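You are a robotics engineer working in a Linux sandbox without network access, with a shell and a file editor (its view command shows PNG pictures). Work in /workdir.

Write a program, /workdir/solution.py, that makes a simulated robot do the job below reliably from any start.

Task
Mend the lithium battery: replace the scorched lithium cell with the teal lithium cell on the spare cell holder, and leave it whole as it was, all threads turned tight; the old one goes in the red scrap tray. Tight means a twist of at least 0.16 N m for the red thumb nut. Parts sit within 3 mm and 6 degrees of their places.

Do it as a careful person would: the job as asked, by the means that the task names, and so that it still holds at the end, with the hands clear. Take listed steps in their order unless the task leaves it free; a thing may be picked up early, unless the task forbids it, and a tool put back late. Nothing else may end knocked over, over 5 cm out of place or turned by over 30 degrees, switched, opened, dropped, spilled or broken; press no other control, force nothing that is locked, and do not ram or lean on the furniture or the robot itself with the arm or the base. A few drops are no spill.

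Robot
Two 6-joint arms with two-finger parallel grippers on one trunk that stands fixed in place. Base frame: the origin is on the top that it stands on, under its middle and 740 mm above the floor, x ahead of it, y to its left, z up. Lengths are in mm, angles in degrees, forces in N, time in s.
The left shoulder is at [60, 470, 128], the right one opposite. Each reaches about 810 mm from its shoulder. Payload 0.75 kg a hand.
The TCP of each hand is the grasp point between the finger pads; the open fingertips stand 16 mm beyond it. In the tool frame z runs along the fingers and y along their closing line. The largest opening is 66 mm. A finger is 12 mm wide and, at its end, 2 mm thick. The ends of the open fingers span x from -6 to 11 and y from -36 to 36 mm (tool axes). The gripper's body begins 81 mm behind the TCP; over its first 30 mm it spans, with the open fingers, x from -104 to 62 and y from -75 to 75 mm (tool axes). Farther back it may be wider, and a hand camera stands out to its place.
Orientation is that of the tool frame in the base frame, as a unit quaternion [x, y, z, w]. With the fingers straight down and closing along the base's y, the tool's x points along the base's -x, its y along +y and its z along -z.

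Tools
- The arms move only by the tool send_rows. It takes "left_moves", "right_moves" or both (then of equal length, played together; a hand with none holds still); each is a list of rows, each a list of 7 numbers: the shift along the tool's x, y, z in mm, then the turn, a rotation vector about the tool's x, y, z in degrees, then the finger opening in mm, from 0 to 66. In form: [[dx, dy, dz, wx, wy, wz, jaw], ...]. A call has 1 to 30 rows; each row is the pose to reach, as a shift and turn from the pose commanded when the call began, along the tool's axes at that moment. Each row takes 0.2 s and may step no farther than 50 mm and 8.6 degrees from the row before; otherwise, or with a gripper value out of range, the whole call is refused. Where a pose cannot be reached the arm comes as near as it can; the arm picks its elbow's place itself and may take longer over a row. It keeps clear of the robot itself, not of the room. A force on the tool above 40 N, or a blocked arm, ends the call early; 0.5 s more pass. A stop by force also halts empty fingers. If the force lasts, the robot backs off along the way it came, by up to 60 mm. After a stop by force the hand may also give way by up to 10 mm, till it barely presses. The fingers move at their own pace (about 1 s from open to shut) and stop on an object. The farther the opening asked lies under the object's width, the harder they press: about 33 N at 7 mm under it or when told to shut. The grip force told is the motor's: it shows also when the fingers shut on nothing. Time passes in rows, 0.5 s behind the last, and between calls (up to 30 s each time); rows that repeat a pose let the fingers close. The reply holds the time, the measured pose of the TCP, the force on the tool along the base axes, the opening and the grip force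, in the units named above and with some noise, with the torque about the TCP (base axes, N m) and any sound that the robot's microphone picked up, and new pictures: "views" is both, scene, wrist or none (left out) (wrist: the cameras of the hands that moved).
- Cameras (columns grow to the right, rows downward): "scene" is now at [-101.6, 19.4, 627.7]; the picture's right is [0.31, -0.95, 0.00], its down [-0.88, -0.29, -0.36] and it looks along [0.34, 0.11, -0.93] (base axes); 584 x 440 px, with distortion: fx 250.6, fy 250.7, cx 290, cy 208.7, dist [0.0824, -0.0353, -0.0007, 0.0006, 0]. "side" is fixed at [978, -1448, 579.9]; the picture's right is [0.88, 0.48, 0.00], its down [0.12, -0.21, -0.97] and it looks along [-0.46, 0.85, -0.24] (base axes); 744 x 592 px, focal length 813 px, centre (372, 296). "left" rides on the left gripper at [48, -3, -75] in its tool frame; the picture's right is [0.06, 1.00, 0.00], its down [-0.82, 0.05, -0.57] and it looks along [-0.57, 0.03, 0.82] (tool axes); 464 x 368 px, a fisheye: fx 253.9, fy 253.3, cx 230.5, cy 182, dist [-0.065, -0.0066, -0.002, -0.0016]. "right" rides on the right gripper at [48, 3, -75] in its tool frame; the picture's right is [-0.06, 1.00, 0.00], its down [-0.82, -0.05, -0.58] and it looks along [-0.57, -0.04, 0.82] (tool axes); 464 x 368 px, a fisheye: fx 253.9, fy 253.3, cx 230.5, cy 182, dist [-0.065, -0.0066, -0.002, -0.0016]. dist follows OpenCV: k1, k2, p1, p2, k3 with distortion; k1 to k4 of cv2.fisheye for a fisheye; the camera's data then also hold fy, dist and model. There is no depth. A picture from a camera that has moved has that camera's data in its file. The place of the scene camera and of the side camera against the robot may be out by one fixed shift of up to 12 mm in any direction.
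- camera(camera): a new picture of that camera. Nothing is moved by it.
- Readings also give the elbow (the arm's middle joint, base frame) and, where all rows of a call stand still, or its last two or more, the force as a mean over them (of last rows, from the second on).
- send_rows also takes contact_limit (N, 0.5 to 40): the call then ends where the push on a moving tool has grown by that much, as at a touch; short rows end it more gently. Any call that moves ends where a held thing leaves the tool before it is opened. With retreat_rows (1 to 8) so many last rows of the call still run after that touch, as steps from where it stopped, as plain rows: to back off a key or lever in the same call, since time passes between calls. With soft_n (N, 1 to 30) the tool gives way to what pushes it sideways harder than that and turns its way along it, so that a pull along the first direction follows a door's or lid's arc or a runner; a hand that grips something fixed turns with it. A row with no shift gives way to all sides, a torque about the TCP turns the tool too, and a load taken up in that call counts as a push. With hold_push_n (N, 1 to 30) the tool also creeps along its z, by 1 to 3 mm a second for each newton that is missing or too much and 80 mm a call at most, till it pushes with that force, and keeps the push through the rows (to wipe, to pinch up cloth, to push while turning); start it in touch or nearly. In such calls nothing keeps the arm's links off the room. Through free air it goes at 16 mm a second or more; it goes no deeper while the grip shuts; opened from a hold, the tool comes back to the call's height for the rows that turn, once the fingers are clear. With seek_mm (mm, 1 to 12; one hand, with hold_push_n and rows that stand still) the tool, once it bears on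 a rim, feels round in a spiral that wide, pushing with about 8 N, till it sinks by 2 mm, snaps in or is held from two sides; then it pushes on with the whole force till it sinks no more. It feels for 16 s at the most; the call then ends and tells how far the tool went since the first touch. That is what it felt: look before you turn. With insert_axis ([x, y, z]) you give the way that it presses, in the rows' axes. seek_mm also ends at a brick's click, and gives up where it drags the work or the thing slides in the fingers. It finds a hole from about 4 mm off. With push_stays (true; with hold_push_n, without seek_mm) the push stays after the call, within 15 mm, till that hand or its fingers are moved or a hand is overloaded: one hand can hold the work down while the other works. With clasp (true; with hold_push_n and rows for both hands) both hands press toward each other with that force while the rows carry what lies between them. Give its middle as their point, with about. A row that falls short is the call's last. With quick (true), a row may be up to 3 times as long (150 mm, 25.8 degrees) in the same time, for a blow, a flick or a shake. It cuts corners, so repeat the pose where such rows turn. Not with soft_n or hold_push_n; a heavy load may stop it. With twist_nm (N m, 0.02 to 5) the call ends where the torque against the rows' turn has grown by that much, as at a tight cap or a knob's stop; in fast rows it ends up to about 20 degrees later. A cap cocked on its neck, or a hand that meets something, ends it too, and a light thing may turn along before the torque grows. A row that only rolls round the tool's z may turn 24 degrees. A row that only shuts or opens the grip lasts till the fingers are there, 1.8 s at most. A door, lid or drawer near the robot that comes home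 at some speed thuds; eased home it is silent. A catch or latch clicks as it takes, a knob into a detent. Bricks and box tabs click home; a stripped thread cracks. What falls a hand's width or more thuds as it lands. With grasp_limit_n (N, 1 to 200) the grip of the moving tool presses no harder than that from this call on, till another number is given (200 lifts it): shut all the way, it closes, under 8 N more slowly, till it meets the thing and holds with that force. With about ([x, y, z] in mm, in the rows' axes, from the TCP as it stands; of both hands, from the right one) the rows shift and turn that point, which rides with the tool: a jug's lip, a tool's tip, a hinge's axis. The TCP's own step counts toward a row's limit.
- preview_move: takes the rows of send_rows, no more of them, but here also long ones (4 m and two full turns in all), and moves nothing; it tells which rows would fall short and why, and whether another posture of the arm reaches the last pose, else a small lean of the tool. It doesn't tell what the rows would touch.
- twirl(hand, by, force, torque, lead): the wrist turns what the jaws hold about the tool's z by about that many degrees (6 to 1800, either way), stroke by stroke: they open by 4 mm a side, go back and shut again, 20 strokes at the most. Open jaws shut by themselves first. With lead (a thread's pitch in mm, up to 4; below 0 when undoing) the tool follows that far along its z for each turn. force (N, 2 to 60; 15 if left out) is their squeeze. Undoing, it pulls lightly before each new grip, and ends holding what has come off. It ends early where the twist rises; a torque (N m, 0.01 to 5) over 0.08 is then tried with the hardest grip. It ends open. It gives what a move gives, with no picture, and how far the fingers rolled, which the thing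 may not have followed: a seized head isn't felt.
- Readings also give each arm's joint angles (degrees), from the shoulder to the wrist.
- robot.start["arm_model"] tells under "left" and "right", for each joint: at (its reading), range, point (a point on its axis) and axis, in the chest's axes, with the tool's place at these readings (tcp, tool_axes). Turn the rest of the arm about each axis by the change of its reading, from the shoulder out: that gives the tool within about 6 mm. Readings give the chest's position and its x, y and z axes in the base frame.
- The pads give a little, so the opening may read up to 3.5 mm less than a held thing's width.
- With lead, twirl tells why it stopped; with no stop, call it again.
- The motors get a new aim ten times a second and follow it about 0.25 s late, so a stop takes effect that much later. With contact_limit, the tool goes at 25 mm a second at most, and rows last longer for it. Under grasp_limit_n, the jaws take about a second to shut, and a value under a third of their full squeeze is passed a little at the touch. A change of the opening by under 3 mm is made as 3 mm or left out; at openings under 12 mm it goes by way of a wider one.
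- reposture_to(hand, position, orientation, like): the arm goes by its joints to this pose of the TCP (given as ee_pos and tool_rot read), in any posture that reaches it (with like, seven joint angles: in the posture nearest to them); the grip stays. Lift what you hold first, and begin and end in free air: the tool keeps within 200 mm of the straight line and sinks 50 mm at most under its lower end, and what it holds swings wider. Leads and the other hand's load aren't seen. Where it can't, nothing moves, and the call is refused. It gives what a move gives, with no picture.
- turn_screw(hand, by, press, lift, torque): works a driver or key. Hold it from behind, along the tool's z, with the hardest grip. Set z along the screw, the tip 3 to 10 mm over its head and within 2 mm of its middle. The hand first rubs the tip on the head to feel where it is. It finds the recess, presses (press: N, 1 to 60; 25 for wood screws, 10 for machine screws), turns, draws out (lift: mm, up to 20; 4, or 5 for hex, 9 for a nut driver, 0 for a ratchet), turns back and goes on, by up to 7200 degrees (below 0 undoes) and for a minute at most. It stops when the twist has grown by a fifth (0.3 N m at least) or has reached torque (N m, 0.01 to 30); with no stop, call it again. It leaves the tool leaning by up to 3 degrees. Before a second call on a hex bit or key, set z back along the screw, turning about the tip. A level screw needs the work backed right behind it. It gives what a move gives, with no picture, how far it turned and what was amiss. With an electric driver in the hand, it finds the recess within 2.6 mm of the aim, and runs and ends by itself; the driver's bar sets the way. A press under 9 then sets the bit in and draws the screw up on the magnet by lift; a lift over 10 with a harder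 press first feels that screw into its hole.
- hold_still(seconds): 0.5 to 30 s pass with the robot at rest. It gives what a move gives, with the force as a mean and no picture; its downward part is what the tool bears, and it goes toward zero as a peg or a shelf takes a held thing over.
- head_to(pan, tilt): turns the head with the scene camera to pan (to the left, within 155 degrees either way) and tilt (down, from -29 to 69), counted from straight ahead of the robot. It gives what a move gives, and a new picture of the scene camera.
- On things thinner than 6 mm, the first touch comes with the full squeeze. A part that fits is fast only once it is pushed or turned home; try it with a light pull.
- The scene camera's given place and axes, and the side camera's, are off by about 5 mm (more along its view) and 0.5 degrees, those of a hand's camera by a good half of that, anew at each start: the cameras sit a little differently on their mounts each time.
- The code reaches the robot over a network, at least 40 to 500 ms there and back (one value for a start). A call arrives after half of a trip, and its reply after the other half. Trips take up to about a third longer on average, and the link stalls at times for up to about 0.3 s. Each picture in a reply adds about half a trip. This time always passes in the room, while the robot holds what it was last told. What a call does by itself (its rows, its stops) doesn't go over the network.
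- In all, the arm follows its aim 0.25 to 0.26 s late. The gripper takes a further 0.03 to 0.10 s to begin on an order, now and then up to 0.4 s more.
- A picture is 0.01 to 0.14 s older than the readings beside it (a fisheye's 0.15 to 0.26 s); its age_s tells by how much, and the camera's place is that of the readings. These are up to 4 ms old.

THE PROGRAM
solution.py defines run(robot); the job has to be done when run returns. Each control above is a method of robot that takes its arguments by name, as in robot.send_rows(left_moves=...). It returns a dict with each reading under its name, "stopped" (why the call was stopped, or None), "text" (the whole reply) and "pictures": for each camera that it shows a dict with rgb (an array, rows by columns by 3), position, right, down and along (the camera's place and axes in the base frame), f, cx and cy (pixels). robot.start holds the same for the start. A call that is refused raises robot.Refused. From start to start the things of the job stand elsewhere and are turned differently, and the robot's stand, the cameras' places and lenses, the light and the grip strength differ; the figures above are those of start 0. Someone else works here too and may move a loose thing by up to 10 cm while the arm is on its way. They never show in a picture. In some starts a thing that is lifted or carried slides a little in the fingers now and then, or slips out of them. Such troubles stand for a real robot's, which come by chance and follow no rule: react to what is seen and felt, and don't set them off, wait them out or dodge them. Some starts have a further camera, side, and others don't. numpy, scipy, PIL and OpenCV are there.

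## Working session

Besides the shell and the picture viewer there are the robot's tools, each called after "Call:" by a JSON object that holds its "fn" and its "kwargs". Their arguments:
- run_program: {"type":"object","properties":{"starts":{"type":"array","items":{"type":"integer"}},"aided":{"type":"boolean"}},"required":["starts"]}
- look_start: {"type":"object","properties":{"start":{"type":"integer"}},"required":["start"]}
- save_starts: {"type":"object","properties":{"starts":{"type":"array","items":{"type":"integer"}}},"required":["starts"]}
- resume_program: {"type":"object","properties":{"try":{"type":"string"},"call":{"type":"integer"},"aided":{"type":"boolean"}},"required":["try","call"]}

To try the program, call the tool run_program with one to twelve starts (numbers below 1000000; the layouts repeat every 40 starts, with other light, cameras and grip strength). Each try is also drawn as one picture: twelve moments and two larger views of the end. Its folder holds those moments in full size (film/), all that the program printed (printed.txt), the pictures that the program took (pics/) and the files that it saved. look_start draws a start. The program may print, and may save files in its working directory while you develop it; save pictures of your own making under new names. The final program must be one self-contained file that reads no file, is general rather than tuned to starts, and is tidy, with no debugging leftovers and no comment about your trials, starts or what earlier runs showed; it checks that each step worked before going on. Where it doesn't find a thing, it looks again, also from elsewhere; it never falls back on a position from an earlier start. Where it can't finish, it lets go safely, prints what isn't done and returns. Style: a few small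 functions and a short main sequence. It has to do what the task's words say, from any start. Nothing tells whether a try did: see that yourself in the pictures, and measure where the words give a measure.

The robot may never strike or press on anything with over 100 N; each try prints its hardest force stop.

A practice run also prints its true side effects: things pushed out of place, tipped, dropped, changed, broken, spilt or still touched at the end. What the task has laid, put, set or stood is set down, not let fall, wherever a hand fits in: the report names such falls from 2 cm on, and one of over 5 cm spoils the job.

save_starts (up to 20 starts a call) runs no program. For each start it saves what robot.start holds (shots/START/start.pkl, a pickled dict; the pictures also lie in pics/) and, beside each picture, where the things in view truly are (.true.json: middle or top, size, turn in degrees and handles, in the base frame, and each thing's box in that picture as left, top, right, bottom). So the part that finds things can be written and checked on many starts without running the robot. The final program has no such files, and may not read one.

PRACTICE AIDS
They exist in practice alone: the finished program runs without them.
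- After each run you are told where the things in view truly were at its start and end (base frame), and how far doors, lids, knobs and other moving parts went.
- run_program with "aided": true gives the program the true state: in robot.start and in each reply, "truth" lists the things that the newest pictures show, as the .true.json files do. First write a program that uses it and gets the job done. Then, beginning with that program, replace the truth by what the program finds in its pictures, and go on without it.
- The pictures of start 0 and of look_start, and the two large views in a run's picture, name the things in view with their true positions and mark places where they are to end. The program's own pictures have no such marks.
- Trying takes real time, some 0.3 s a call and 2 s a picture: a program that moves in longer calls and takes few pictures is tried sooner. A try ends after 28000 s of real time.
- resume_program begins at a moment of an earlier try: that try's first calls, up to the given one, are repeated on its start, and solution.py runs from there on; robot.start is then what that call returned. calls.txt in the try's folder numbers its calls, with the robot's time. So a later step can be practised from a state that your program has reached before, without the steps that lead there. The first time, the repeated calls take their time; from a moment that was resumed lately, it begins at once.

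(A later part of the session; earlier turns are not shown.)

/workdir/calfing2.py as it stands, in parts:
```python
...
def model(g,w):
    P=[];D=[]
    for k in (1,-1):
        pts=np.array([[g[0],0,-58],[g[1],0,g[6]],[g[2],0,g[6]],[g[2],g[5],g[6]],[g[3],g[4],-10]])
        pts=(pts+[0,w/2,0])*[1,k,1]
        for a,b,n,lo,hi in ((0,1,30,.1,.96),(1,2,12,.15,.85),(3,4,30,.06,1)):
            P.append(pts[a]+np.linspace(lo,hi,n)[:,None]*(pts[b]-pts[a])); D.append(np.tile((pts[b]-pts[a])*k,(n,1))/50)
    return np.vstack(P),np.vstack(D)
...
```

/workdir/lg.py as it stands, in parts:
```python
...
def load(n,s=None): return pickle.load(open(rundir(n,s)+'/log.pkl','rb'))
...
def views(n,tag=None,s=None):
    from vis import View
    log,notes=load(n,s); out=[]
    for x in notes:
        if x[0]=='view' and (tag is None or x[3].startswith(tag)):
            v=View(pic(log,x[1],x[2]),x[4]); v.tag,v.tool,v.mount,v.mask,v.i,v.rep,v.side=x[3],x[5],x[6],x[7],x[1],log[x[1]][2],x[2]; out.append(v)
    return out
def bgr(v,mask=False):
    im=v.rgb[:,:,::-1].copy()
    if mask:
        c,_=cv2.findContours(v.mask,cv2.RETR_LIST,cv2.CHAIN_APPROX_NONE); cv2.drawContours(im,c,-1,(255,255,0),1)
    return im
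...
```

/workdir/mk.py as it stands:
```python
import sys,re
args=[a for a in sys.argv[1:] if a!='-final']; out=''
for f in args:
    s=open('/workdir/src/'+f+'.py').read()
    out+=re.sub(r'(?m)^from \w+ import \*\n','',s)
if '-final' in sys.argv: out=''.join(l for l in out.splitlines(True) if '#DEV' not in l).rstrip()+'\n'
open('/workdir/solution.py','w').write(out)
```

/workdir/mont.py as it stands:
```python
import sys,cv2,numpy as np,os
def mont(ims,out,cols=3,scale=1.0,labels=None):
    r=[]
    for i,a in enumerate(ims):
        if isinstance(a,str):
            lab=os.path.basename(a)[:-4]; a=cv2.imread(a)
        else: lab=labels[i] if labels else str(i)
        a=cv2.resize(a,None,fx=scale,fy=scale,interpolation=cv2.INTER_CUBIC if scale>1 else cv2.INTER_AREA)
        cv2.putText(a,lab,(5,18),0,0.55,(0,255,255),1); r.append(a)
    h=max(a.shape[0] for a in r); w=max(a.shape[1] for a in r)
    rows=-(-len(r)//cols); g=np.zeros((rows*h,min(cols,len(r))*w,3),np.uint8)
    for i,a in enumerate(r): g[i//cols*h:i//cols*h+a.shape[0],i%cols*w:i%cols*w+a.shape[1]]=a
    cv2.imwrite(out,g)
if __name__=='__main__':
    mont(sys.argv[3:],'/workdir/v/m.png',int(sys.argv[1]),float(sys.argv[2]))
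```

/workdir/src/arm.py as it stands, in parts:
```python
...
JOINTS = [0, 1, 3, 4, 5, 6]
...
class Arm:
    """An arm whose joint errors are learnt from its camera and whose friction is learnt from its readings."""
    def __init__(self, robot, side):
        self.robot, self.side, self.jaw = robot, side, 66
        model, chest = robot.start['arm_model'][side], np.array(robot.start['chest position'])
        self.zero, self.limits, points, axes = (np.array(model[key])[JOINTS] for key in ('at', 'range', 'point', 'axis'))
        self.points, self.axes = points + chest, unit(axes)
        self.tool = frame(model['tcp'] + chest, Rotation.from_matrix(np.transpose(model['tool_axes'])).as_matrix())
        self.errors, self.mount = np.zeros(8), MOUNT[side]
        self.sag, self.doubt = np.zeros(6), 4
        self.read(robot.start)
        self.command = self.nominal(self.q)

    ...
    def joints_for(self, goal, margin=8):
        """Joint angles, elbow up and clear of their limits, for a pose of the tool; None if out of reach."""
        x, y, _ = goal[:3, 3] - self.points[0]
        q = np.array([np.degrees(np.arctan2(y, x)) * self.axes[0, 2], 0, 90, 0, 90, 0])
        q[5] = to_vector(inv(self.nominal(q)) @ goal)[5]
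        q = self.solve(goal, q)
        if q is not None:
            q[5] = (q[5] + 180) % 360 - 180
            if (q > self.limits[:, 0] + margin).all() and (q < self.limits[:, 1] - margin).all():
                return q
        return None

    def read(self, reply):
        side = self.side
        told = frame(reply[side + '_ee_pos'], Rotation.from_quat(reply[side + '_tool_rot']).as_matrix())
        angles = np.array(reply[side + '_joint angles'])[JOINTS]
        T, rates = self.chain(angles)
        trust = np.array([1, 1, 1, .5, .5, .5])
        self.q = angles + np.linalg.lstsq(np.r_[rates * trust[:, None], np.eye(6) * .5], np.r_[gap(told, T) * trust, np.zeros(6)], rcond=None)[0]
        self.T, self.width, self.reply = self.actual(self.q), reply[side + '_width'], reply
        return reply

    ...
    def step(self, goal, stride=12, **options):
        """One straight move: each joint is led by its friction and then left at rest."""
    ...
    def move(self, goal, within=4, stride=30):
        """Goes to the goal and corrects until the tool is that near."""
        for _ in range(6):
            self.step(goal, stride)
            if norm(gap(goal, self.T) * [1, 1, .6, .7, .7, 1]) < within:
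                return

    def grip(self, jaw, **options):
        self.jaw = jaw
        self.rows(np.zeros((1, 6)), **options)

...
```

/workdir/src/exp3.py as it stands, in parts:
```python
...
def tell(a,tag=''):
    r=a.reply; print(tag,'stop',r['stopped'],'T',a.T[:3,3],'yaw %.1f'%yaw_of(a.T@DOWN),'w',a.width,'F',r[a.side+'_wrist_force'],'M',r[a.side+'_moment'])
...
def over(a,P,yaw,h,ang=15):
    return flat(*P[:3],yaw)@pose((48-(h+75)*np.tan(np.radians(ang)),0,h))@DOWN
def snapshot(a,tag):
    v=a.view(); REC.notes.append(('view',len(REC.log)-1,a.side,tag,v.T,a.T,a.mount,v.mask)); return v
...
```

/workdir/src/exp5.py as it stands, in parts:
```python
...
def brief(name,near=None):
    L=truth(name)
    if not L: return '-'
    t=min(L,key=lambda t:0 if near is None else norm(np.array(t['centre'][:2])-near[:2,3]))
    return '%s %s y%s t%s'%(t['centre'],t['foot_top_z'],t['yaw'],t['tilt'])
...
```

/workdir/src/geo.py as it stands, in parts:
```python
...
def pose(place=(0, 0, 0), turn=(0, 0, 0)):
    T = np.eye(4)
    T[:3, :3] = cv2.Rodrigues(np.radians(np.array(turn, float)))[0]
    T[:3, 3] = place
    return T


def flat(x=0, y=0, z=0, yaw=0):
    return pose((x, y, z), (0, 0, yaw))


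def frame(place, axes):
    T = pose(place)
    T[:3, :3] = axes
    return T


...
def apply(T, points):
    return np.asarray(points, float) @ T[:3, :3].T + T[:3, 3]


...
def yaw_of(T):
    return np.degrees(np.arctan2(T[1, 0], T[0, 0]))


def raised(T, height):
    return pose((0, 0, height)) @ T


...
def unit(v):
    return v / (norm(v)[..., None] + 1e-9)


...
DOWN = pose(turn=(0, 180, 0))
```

```bash
cd /workdir && sed -n 1,40p runs/012_start36/printed.txt | cut -c1-220; python3 - <<'E'
from lg import *
V=views(12,'board',36)
mont([bgr(v) for v in V],'v/m.png',3,1.3)
E
```

```text
mount [-4.13 -0.26  5.45 -0.14 -0.37 -0.18] 0.9930555555555556
fit cal [-10.5    3.41  -2.13   1.41   1.5   -0.63] 0.86
fit cal [-0.16 -0.12 -0.23  0.09 -0.    0.05] 0.97
fit cal [-0.29  2.15 -0.42  0.69 -0.08 -0.03] 0.78
fit cal [ 1.44 -0.11 -0.15 -0.19 -0.59  0.03] 0.88
fit cal [ 0.8  -0.18 -0.13 -0.13 -0.26  0.04] 0.86
[  0.    -0.08  -0.31  -0.05  -1.77  -0.51   0.01   0.01  -0.03   0.     0.     0.02   0.54  -0.06 206.19 -36.1  110.99] 0.33876361570200364
truth [200. -38.   0.] 111.0
fit nut [ 0.56 -0.77 -0.88 -0.56 -0.37  0.03] 0.86
0 22.4 -159.61608431760715 159.21624340432322 8.400000000000006 None [179.0, 18.0, 103.0] [96.0, 109.0] y-109.0 t0 [200.0, -38.0, 52.0] [0.0, 104.0] y-69.0 t0
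1 23.0 -159.89730464172987 159.4356031517931 8.799999999999997 None [179.0, 18.0, 104.0] [97.0, 110.0] y-149.0 t0 [200.0, -38.0, 52.0] [0.0, 104.0] y-69.0 t0
2 22.7 -159.99582184492914 159.22607810261113 9.400000000000006 None [179.0, 18.0, 104.0] [98.0, 111.0] y167.0 t0 [200.0, -38.0, 52.0] [0.0, 104.0] y-69.0 t0
3 22.7 -159.50216663853948 159.17398700887028 9.5 None [178.0, 18.0, 105.0] [98.0, 111.0] y128.0 t0 [200.0, -38.0, 52.0] [0.0, 104.0] y-69.0 t0
4 23.0 -159.8731381746718 159.2199361984473 8.400000000000006 None [178.0, 18.0, 106.0] [99.0, 112.0] y88.0 t0 [200.0, -38.0, 52.0] [0.0, 104.0] y-69.0 t0
5 22.7 -160.23222563471097 159.47249867314272 8.399999999999991 None [178.0, 18.0, 106.0] [100.0, 113.0] y44.0 t0 [200.0, -38.0, 52.0] [0.0, 104.0] y-69.0 t0
[178.0, 18.0, 115.0] [108.0, 122.0] y4.0 t1 [200.0, -38.0, 52.0] [0.0, 104.0] y-69.0 t0
park stop None T [ 140.31 -171.61   19.14] yaw 175.4 w 23.0 F [-0.2, -1.2, 0.5] M [-0.23, 0.02, 0.01]
[134.0, -174.0, 7.0] [0.0, 13.0] y-57.0 t0
fit nut [ 0.55 -0.83  0.09 -0.36 -0.18  0.43] 0.80
0 22.4 -159.40701027622714 159.40165210531103 9.199999999999989 None [222.0, -94.0, 103.0] [96.0, 109.0] y-118.0 t0 [200.0, -38.0, 52.0] [0.0, 104.0] y-69.0 t0
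1 23.0 -160.01386856354205 159.43446331944168 9.0 None [221.0, -94.0, 104.0] [97.0, 110.0] y-159.0 t0 [200.0, -38.0, 52.0] [0.0, 104.0] y-69.0 t0
2 22.7 -160.06233122556478 159.5078753218032 9.400000000000006 None [221.0, -94.0, 104.0] [98.0, 111.0] y157.0 t0 [200.0, -38.0, 52.0] [0.0, 104.0] y-69.0 t0
3 22.4 -159.42276275697307 159.561962499928 8.700000000000017 None [221.0, -95.0, 105.0] [98.0, 111.0] y119.0 t0 [199.0, -39.0, 52.0] [0.0, 104.0] y-69.0 t0
4 23.0 -159.55984706678123 159.69456720667804 8.099999999999994 None [221.0, -95.0, 106.0] [99.0, 112.0] y78.0 t0 [199.0, -39.0, 52.0] [0.0, 104.0] y-69.0 t0
5 22.4 -159.98453300951124 159.74198645761604 8.900000000000006 None [221.0, -95.0, 106.0] [100.0, 113.0] y34.0 t0 [200.0, -39.0, 52.0] [0.0, 104.0] y-69.0 t0
[221.0, -96.0, 113.0] [107.0, 120.0] y-6.0 t1 [199.0, -39.0, 52.0] [0.0, 104.0] y-69.0 t0
park stop None T [  79.24 -169.99   17.3 ] yaw -173.6 w 23.0 F [1.0, -1.6, -2.0] M [0.19, 0.07, -0.06]
[73.0, -172.0, 7.0] [0.0, 13.0] y-45.0 t0
fit hood [-0.53  0.83  0.13 -0.38 -0.02 -0.8 ] 0.81
fit hood [-0.88  1.57  0.15  0.2   0.17 -0.19] 0.93
STATE at call 88
hood grip stop None T [204.87 -37.84  90.58] yaw 110.8 w 41.0 F [-1.6, -4.8, -0.4] M [0.36, -0.2, 0.04]
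lift stop None T [204.85 -37.78  96.02] yaw 110.9 w 41.0 F [-1.6, -2.6, -2.5] M [0.06, -0.14, 0.02]
[199.0, -39.0, 84.0] [65.0, 102.0] y-69.0 t1 [199.0, -39.0, 52.0] [0.0, 104.0] y-69.0 t0
lift stop None T [204.93 -38.01 100.57] yaw 110.8 w 41.0 F [-4.6, -12.2, -5.7] M [0.36, -0.23, 0.01]
[199.0, -40.0, 88.0] [69.0, 107.0] y-69.0 t1 [199.0, -39.0, 52.0] [0.0, 104.0] y-69.0 t0
lift stop None T [205.13 -37.25 105.48] yaw 110.8 w 41.0 F [3.5, 7.5, -2.3] M [-0.06, 0.01, 0.05]
[198.0, -39.0, 93.0] [73.0, 112.0] y-69.0 t1 [199.0, -39.0, 52.0] [0.0, 104.0] y-69.0 t0
lift stop None T [205.19 -36.54 122.34] yaw 110.9 w 41.0 F [3.4, 10.4, -0.8] M [0.11, -0.12, -0.01]
[199.0, -38.0, 109.0] [91.0, 128.0] y-69.0 t1 [199.0, -39.0, 52.0] [0.0, 104.0] y-69.0 t0
```

View /workdir/v/m.png

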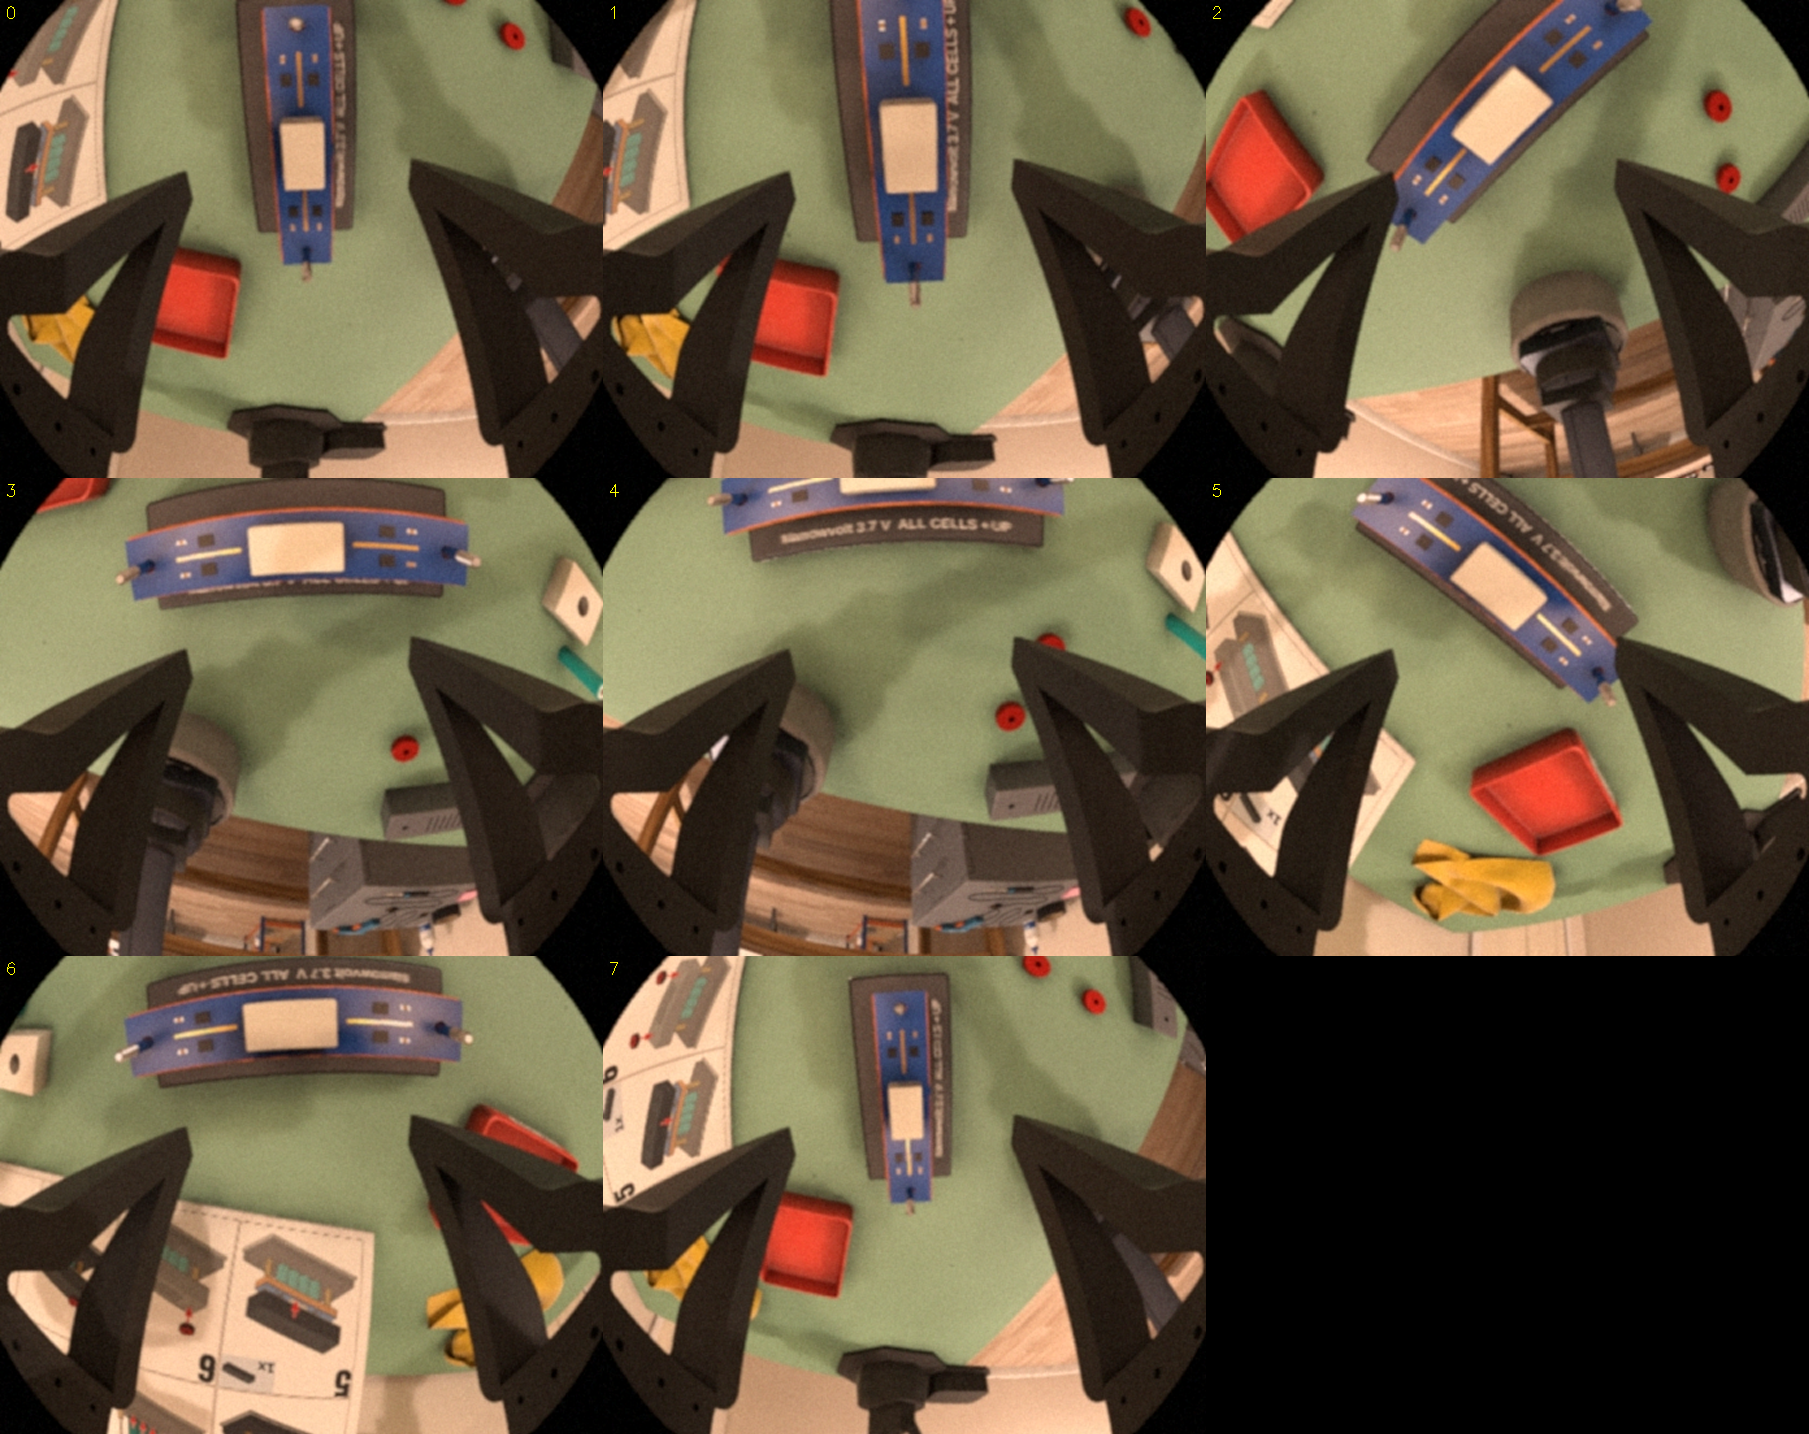

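```bash
cd /workdir && python3 - <<'E'
from lg import *
V=views(12,'board',36)
ims=[bgr(V[1])[0:250,150:310],bgr(V[3])[0:130,80:390]]
a=cv2.resize(ims[0],None,fx=4,fy=4,interpolation=cv2.INTER_CUBIC); b=cv2.resize(ims[1],None,fx=4,fy=4,interpolation=cv2.INTER_CUBIC)
V=views(12,'board',28); print(len(V))
c=cv2.resize(bgr(V[3])[0:120,80:390],None,fx=4,fy=4,interpolation=cv2.INTER_CUBIC)
cv2.imwrite('v/m.png',np.hstack([a,np.vstack([b,c])]))
V=views(12,'hood held',36)
mont([bgr(v) for v in V[:6]],'v/m2.png',3,1.3)
E
```

```text
8
```

View /workdir/v/m.png

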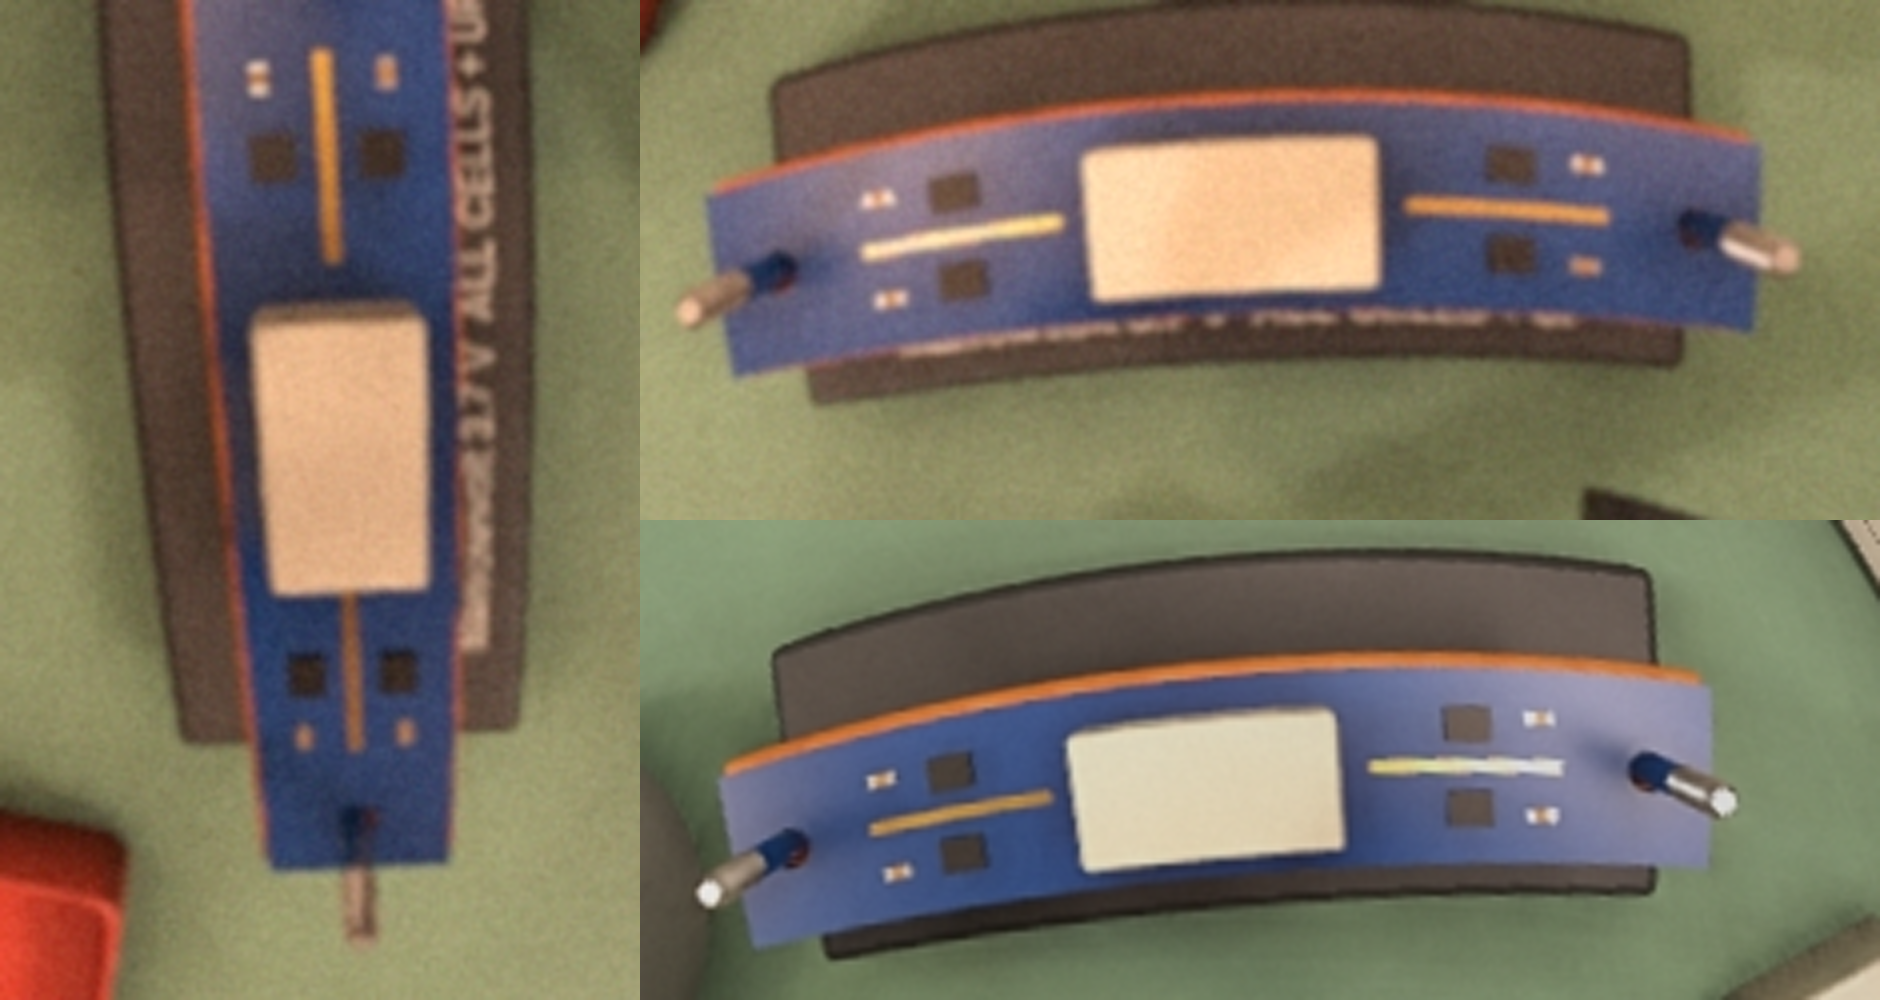

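View /workdir/v/m2.png

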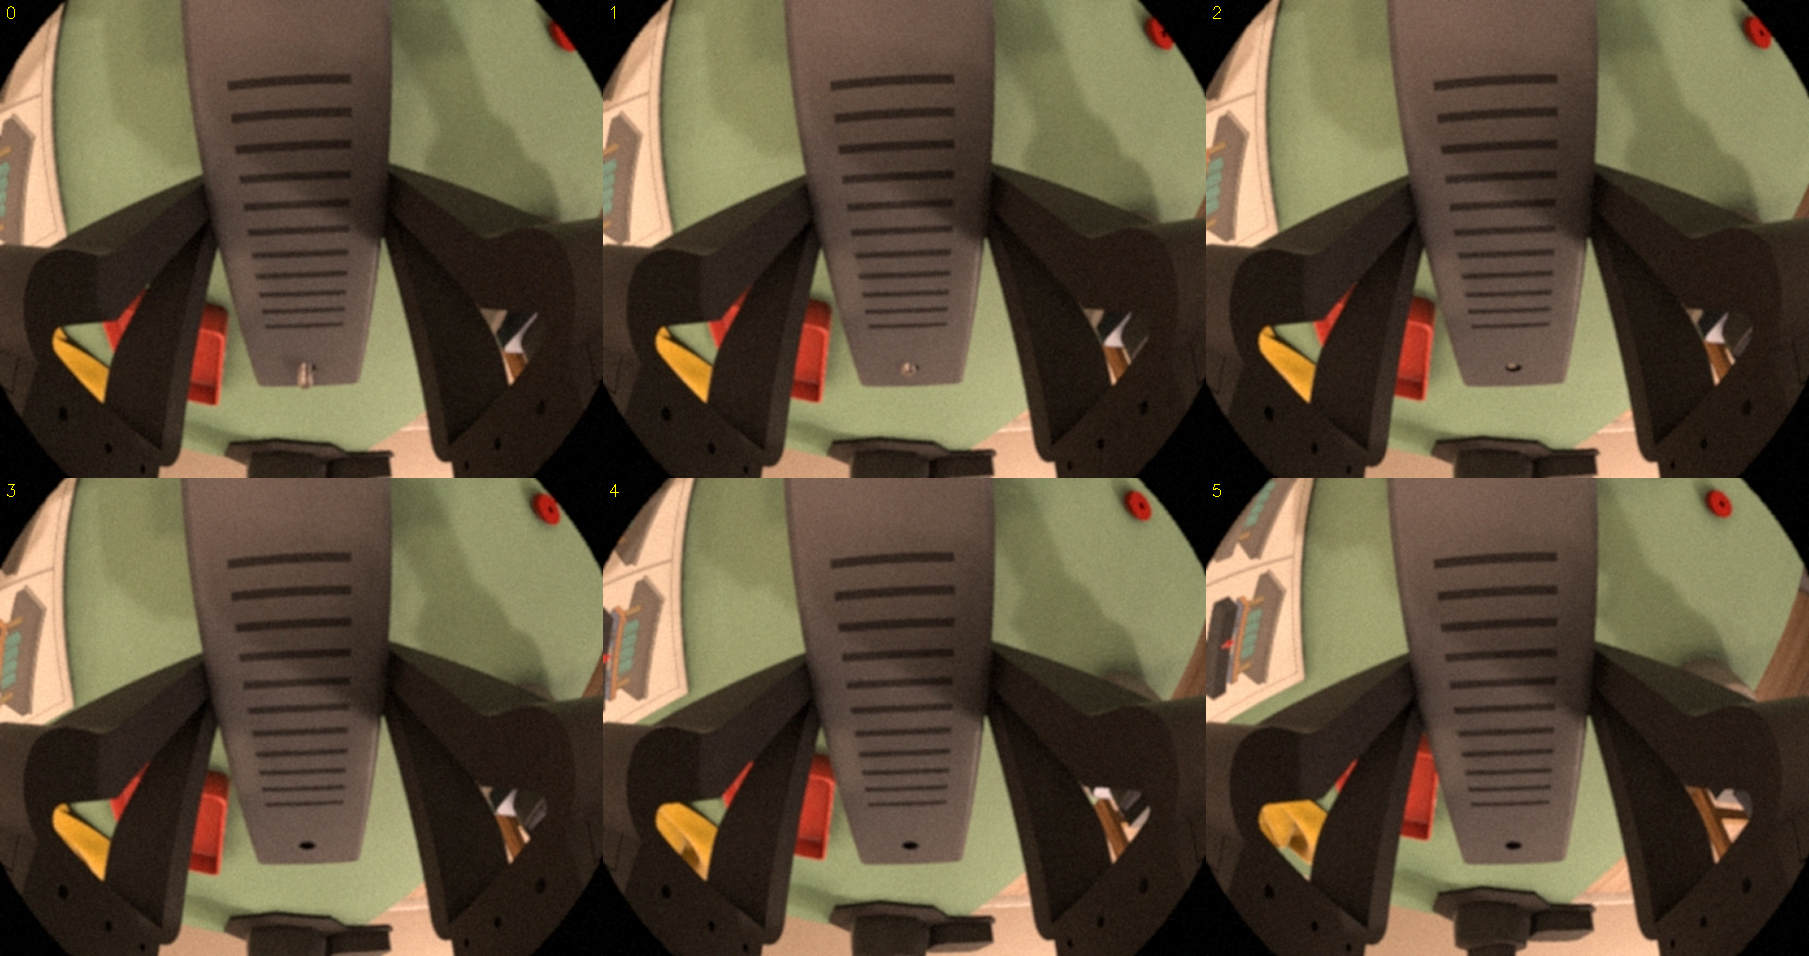

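```bash
cd /workdir && python3 - <<'E'
s=open('src/arm.py').read()
s=s.replace("""        self.points, self.axes = points + chest, unit(axes)
        self.tool = frame(model['tcp'] + chest, Rotation.from_matrix(np.transpose(model['tool_axes'])).as_matrix())
""","""        self.tool = frame(model['tcp'] + chest, Rotation.from_matrix(np.transpose(model['tool_axes'])).as_matrix())
        self.signs = np.sign([axes[0, 2], 1, 1, 1, 1, axes[5] @ self.tool[:3, 2]])
        self.points, self.axes, self.zero = points + chest, unit(axes) * self.signs[:, None], self.zero * self.signs
        self.limits = np.sort(self.limits * self.signs[:, None])
""").replace("np.degrees(np.arctan2(y, x)) * self.axes[0, 2], 0,","np.degrees(np.arctan2(y, x)), 0,").replace("angles = np.array(reply[side + '_joint angles'])[JOINTS]","angles = np.array(reply[side + '_joint angles'])[JOINTS] * self.signs")
open('src/arm.py','w').write(s)
E
cat > mkres.py <<'E'
import sys,base64
from lg import *
n,s,call=map(int,sys.argv[1:4])
log,notes=load(n,s)
st=[x for x in notes if x[0]=='state' and x[1]==call][-1]
for d in st[2].values(): d.setdefault('signs',np.ones(6))
open('src/saved.py','w').write('''import pickle as _p, base64 as _b
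SAVED=_p.loads(_b.b64decode(%r))
def restore(robot):
    arms={}
    for s,d in SAVED[0].items():
        a=arms[s]=Arm.__new__(Arm); a.__dict__.update(d); a.robot=robot; a.reply=robot.start
    return arms,SAVED[1]
def state(arms,**k): REC.notes.append(('state',len(REC.log)-1,{s:{n:(v.copy() if hasattr(v,'copy') else v) for n,v in a.__dict__.items() if n not in('robot','reply')} for s,a in arms.items()},k)); print('STATE at call',len(REC.log)-1)
'''%base64.b64encode(pickle.dumps((st[2],st[3]))).decode())
E
python3 mkres.py 12 36 129; tail -3 runs/012_start36/calls.txt | cut -c1-200; python3 - <<'E'
import pickle,numpy as np
st=pickle.load(open('/workdir/shots/0/start.pkl','rb'))
for s in ('left','right'): print(np.round(st['arm_model'][s]['axis'],2).tolist(), st['arm_model'][s]['range'])
E
cat > src/exp7.py <<'E'
def tour(a,B,z,tag):
    y0=yaw_of(B)
    for dy,h,ang in ((0,60,22),(0,30,22),(45,40,15),(90,40,20),(90,30,38),(-45,40,15),(-90,40,20),(-90,30,38),(0,100,22)):
        G=over(a,apply(B,(0,0,z)),y0+dy,h,ang)
        if a.joints_for(G) is not None: a.move(G,10); snapshot(a,tag)
def run(robot):
    arms,k=restore(robot); a=arms['right']; B=k['B']; y0=yaw_of(B); k=-1
    for name,z,foot,P in (('board',97,73,(110,-260)),('spacer',80,64,(110,-170+400))):
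        if name=='spacer': P=(330,-260)
        G=B@pose((0,0,z))@DOWN; a.jaw=45; a.move(raised(G,40),1.5); snapshot(a,name+' hover'); a.move(G,1.2,8); snapshot(a,name+' open'); a.grip(0,grasp_limit_n=200); tell(a,name+' grip'); snapshot(a,name+' held')
        for h in (5,10,16,24,35,60): a.step(raised(G,h),6); snapshot(a,name+' held'); print(h,a.T[2,3]-z,brief(name),brief('base'))
        P=flat(*P,z-foot,y0)@DOWN
        a.move(raised(P,140),10); snapshot(a,name+' held'); a.move(raised(P,15),3); a.step(P,6); tell(a,'park'); a.grip(66); a.move(raised(P,60)); snapshot(a,'parked '+name); print(brief(name))
        for dy,h,ang in ((60,60,30),(90,50,35)):
            G=over(a,P[:3,3]*[1,1,0],y0+dy,h+20,ang)
            if a.joints_for(G) is not None: a.move(G,10); snapshot(a,'parked '+name)
        a.move(raised(P,150),10)
        tour(a,B,96,'under '+name); state(arms,B=B)
E
python3 mk.py geo vis arm exp3 exp5 saved exp7 rec
```

```text
127 289.8 s send_rows
128 293.4 s send_rows
129 294.1 s send_rows
[[0.0, 0.0, -1.0], [0.13, 0.99, 0.0], [0.0, 0.0, 0.0], [0.13, 0.99, 0.0], [-0.98, 0.13, -0.17], [0.13, 0.99, 0.0], [0.01, -0.0, 1.0]] [[-175.0, 175.0], [-104.0, 70.0], [0.0, 0.0], [2.0, 178.0], [-175.0, 175.0], [-105.0, 126.0], [-175.0, 175.0]]
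[[0.0, 0.0, 1.0], [-0.0, 1.0, 0.0], [0.0, 0.0, 0.0], [-0.0, 1.0, 0.0], [1.0, 0.0, -0.09], [-0.0, 1.0, -0.0], [-0.01, -0.0, -1.0]] [[-175.0, 175.0], [-104.0, 70.0], [0.0, 0.0], [2.0, 178.0], [-175.0, 175.0], [-105.0, 126.0], [-175.0, 175.0]]
```

```bash
cd /workdir && sed -i "s/P=(330,-260)/P=(215,-410)/; s/73,(110,-260)/73,(105,-290)/" src/exp7.py && python3 mk.py geo vis arm exp3 exp5 saved exp7 rec
```

```text
(no output)
```

Call:
{"fn": "resume_program", "kwargs": {"try": "012_start36", "call": 129, "aided": true}}

```text
start 36: the program ran to its end; ended at 458 s after 102 calls; force stops 0; side effects: none; picture: runs/013_start36/film.png
truly, at the start (base frame, mm): battery base middle [200.0, -38.0, 52.0], turned -69.0 degrees; teal lithium cell middle [189.0, -8.0, 41.0], turned -69.0 degrees; teal lithium cell middle [197.0, -28.0, 41.0], turned -69.0 degrees; teal lithium cell middle [212.0, -288.0, 33.0], turned 92.0 degrees; teal lithium cell middle [212.0, -67.0, 41.0], turned -69.0 degrees; grey battery hood middle [200.0, -38.0, 78.0], turned -69.0 degrees; red thumb nut middle [179.0, 18.0, 102.0], turned -69.0 degrees; red thumb nut middle [222.0, -94.0, 102.0], turned -69.0 degrees; scorched lithium cell middle [204.0, -48.0, 41.0], turned -69.0 degrees; red scrap tray top [251.0, 167.0, 4.0], turned -86.0 degrees; battery leaflet middle [460.0, -123.0, 133.0], turned -84.0 degrees; red scrap tray middle [251.0, 167.0, 14.0], turned -86.0 degrees; spare cell holder middle [261.0, -262.0, 11.0], turned -92.0 degrees; yellow polishing cloth middle [423.0, 310.0, 18.0], its own corners [[497.0, 290.0, 1.0], [512.0, 374.0, 7.0], [339.0, 287.0, 1.0], [414.0, 184.0, 1.0]], 29% lying open
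truly, at the end (base frame, mm): battery base middle [199.0, -39.0, 52.0], turned -69.0 degrees; teal lithium cell middle [188.0, -9.0, 41.0], turned -69.0 degrees; teal lithium cell middle [196.0, -29.0, 41.0], turned -69.0 degrees; teal lithium cell middle [212.0, -288.0, 33.0], turned 92.0 degrees; teal lithium cell middle [210.0, -68.0, 41.0], turned -69.0 degrees; orange cell spacer middle [207.0, -409.0, 7.0], turned -69.0 degrees; blue contact board middle [99.0, -291.0, 9.0], turned -69.0 degrees; grey battery hood middle [19.0, -265.0, 18.0], turned -72.0 degrees; red thumb nut middle [134.0, -174.0, 7.0], turned -57.0 degrees; red thumb nut middle [73.0, -172.0, 7.0], turned -45.0 degrees; scorched lithium cell middle [203.0, -49.0, 41.0], turned -69.0 degrees; red scrap tray top [251.0, 167.0, 4.0], turned -86.0 degrees; spare cell holder middle [261.0, -262.0, 11.0], turned -92.0 degrees; battery leaflet middle [460.0, -123.0, 133.0], turned -84.0 degrees; red scrap tray middle [251.0, 167.0, 14.0], turned -86.0 degrees; yellow polishing cloth middle [423.0, 310.0, 18.0], its own corners [[497.0, 290.0, 1.0], [512.0, 374.0, 7.0], [339.0, 287.0, 1.0], [414.0, 184.0, 1.0]], 29% lying open
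board grip stop None T [205.55 -36.99  98.03] yaw 110.8 w 16.6 F [-1.2, -4.7, 0.4] M [0.26, -0.14, 0.02]
5 2.908377449758916 [199.0, -39.0, 84.0] [75.0, 93.0] y-69.0 t0 [199.0, -39.0, 52.0] [0.0, 104.0] y-69.0 t0
10 6.100890158969179 [199.0, -39.0, 87.0] [78.0, 96.0] y-69.0 t0 [199.0, -39.0, 52.0] [0.0, 104.0] y-69.0 t0
16 11.60429337735215 [199.0, -40.0, 93.0] [84.0, 102.0] y-69.0 t0 [199.0, -39.0, 52.0] [0.0, 104.0] y-69.0 t0
24 21.33506206460318 [200.0, -40.0, 102.0] [93.0, 112.0] y-69.0 t0 [199.0, -39.0, 52.0] [0.0, 104.0] y-69.0 t0
35 32.58085512113948 [198.0, -40.0, 114.0] [105.0, 122.0] y-69.0 t0 [199.0, -39.0, 52.0] [0.0, 104.0] y-69.0 t0
60 59.09198409592119 [198.0, -40.0, 140.0] [131.0, 149.0] y-69.0 t0 [199.0, -39.0, 52.0] [0.0, 104.0] y-69.0 t0
park stop None T [ 105.45 -289.09   24.48] yaw 110.6 w 16.6 F [-1.7, 6.1, 14.2] M [-0.73, 0.01, -0.03]
[99.0, -291.0, 9.0] [0.0, 18.0] y-69.0 t0
STATE at call 53
spacer grip stop None T [204.87 -37.49  80.18] yaw 110.9 w 28.8 F [3.2, 7.8, 4.3] M [-0.67, -0.02, 0.01]
5 1.6746449201620237 [199.0, -39.0, 72.0] [65.0, 79.0] y-69.0 t0 [199.0, -39.0, 52.0] [0.0, 104.0] y-69.0 t0
10 5.078896044344958 [199.0, -39.0, 75.0] [69.0, 82.0] y-69.0 t0 [199.0, -39.0, 52.0] [0.0, 104.0] y-69.0 t0
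16 13.594789173240088 [199.0, -39.0, 84.0] [77.0, 91.0] y-69.0 t0 [199.0, -39.0, 52.0] [0.0, 104.0] y-69.0 t0
24 21.6067906023047 [199.0, -40.0, 92.0] [85.0, 99.0] y-69.0 t0 [199.0, -39.0, 52.0] [0.0, 104.0] y-69.0 t0
35 33.651512764287986 [199.0, -40.0, 104.0] [97.0, 111.0] y-69.0 t0 [199.0, -39.0, 52.0] [0.0, 104.0] y-69.0 t0
60 59.25266562580276 [198.0, -40.0, 130.0] [123.0, 136.0] y-69.0 t0 [199.0, -39.0, 52.0] [0.0, 104.0] y-69.0 t0
park stop None T [ 215.1  -407.72   17.53] yaw 110.6 w 28.8 F [-9.5, 3.9, 19.6] M [-0.25, -0.97, 0.01]
[207.0, -409.0, 7.0] [0.0, 13.0] y-69.0 t0
STATE at call 102
```

```bash
cd /workdir && python3 - <<'E'
from lg import *
V=views(13,'under board')
mont([bgr(v) for v in V],'v/m.png',3,1.3)
V=views(13,'under spacer')
mont([bgr(v) for v in V],'v/m2.png',3,1.3)
E
```

```text
(no output)
```

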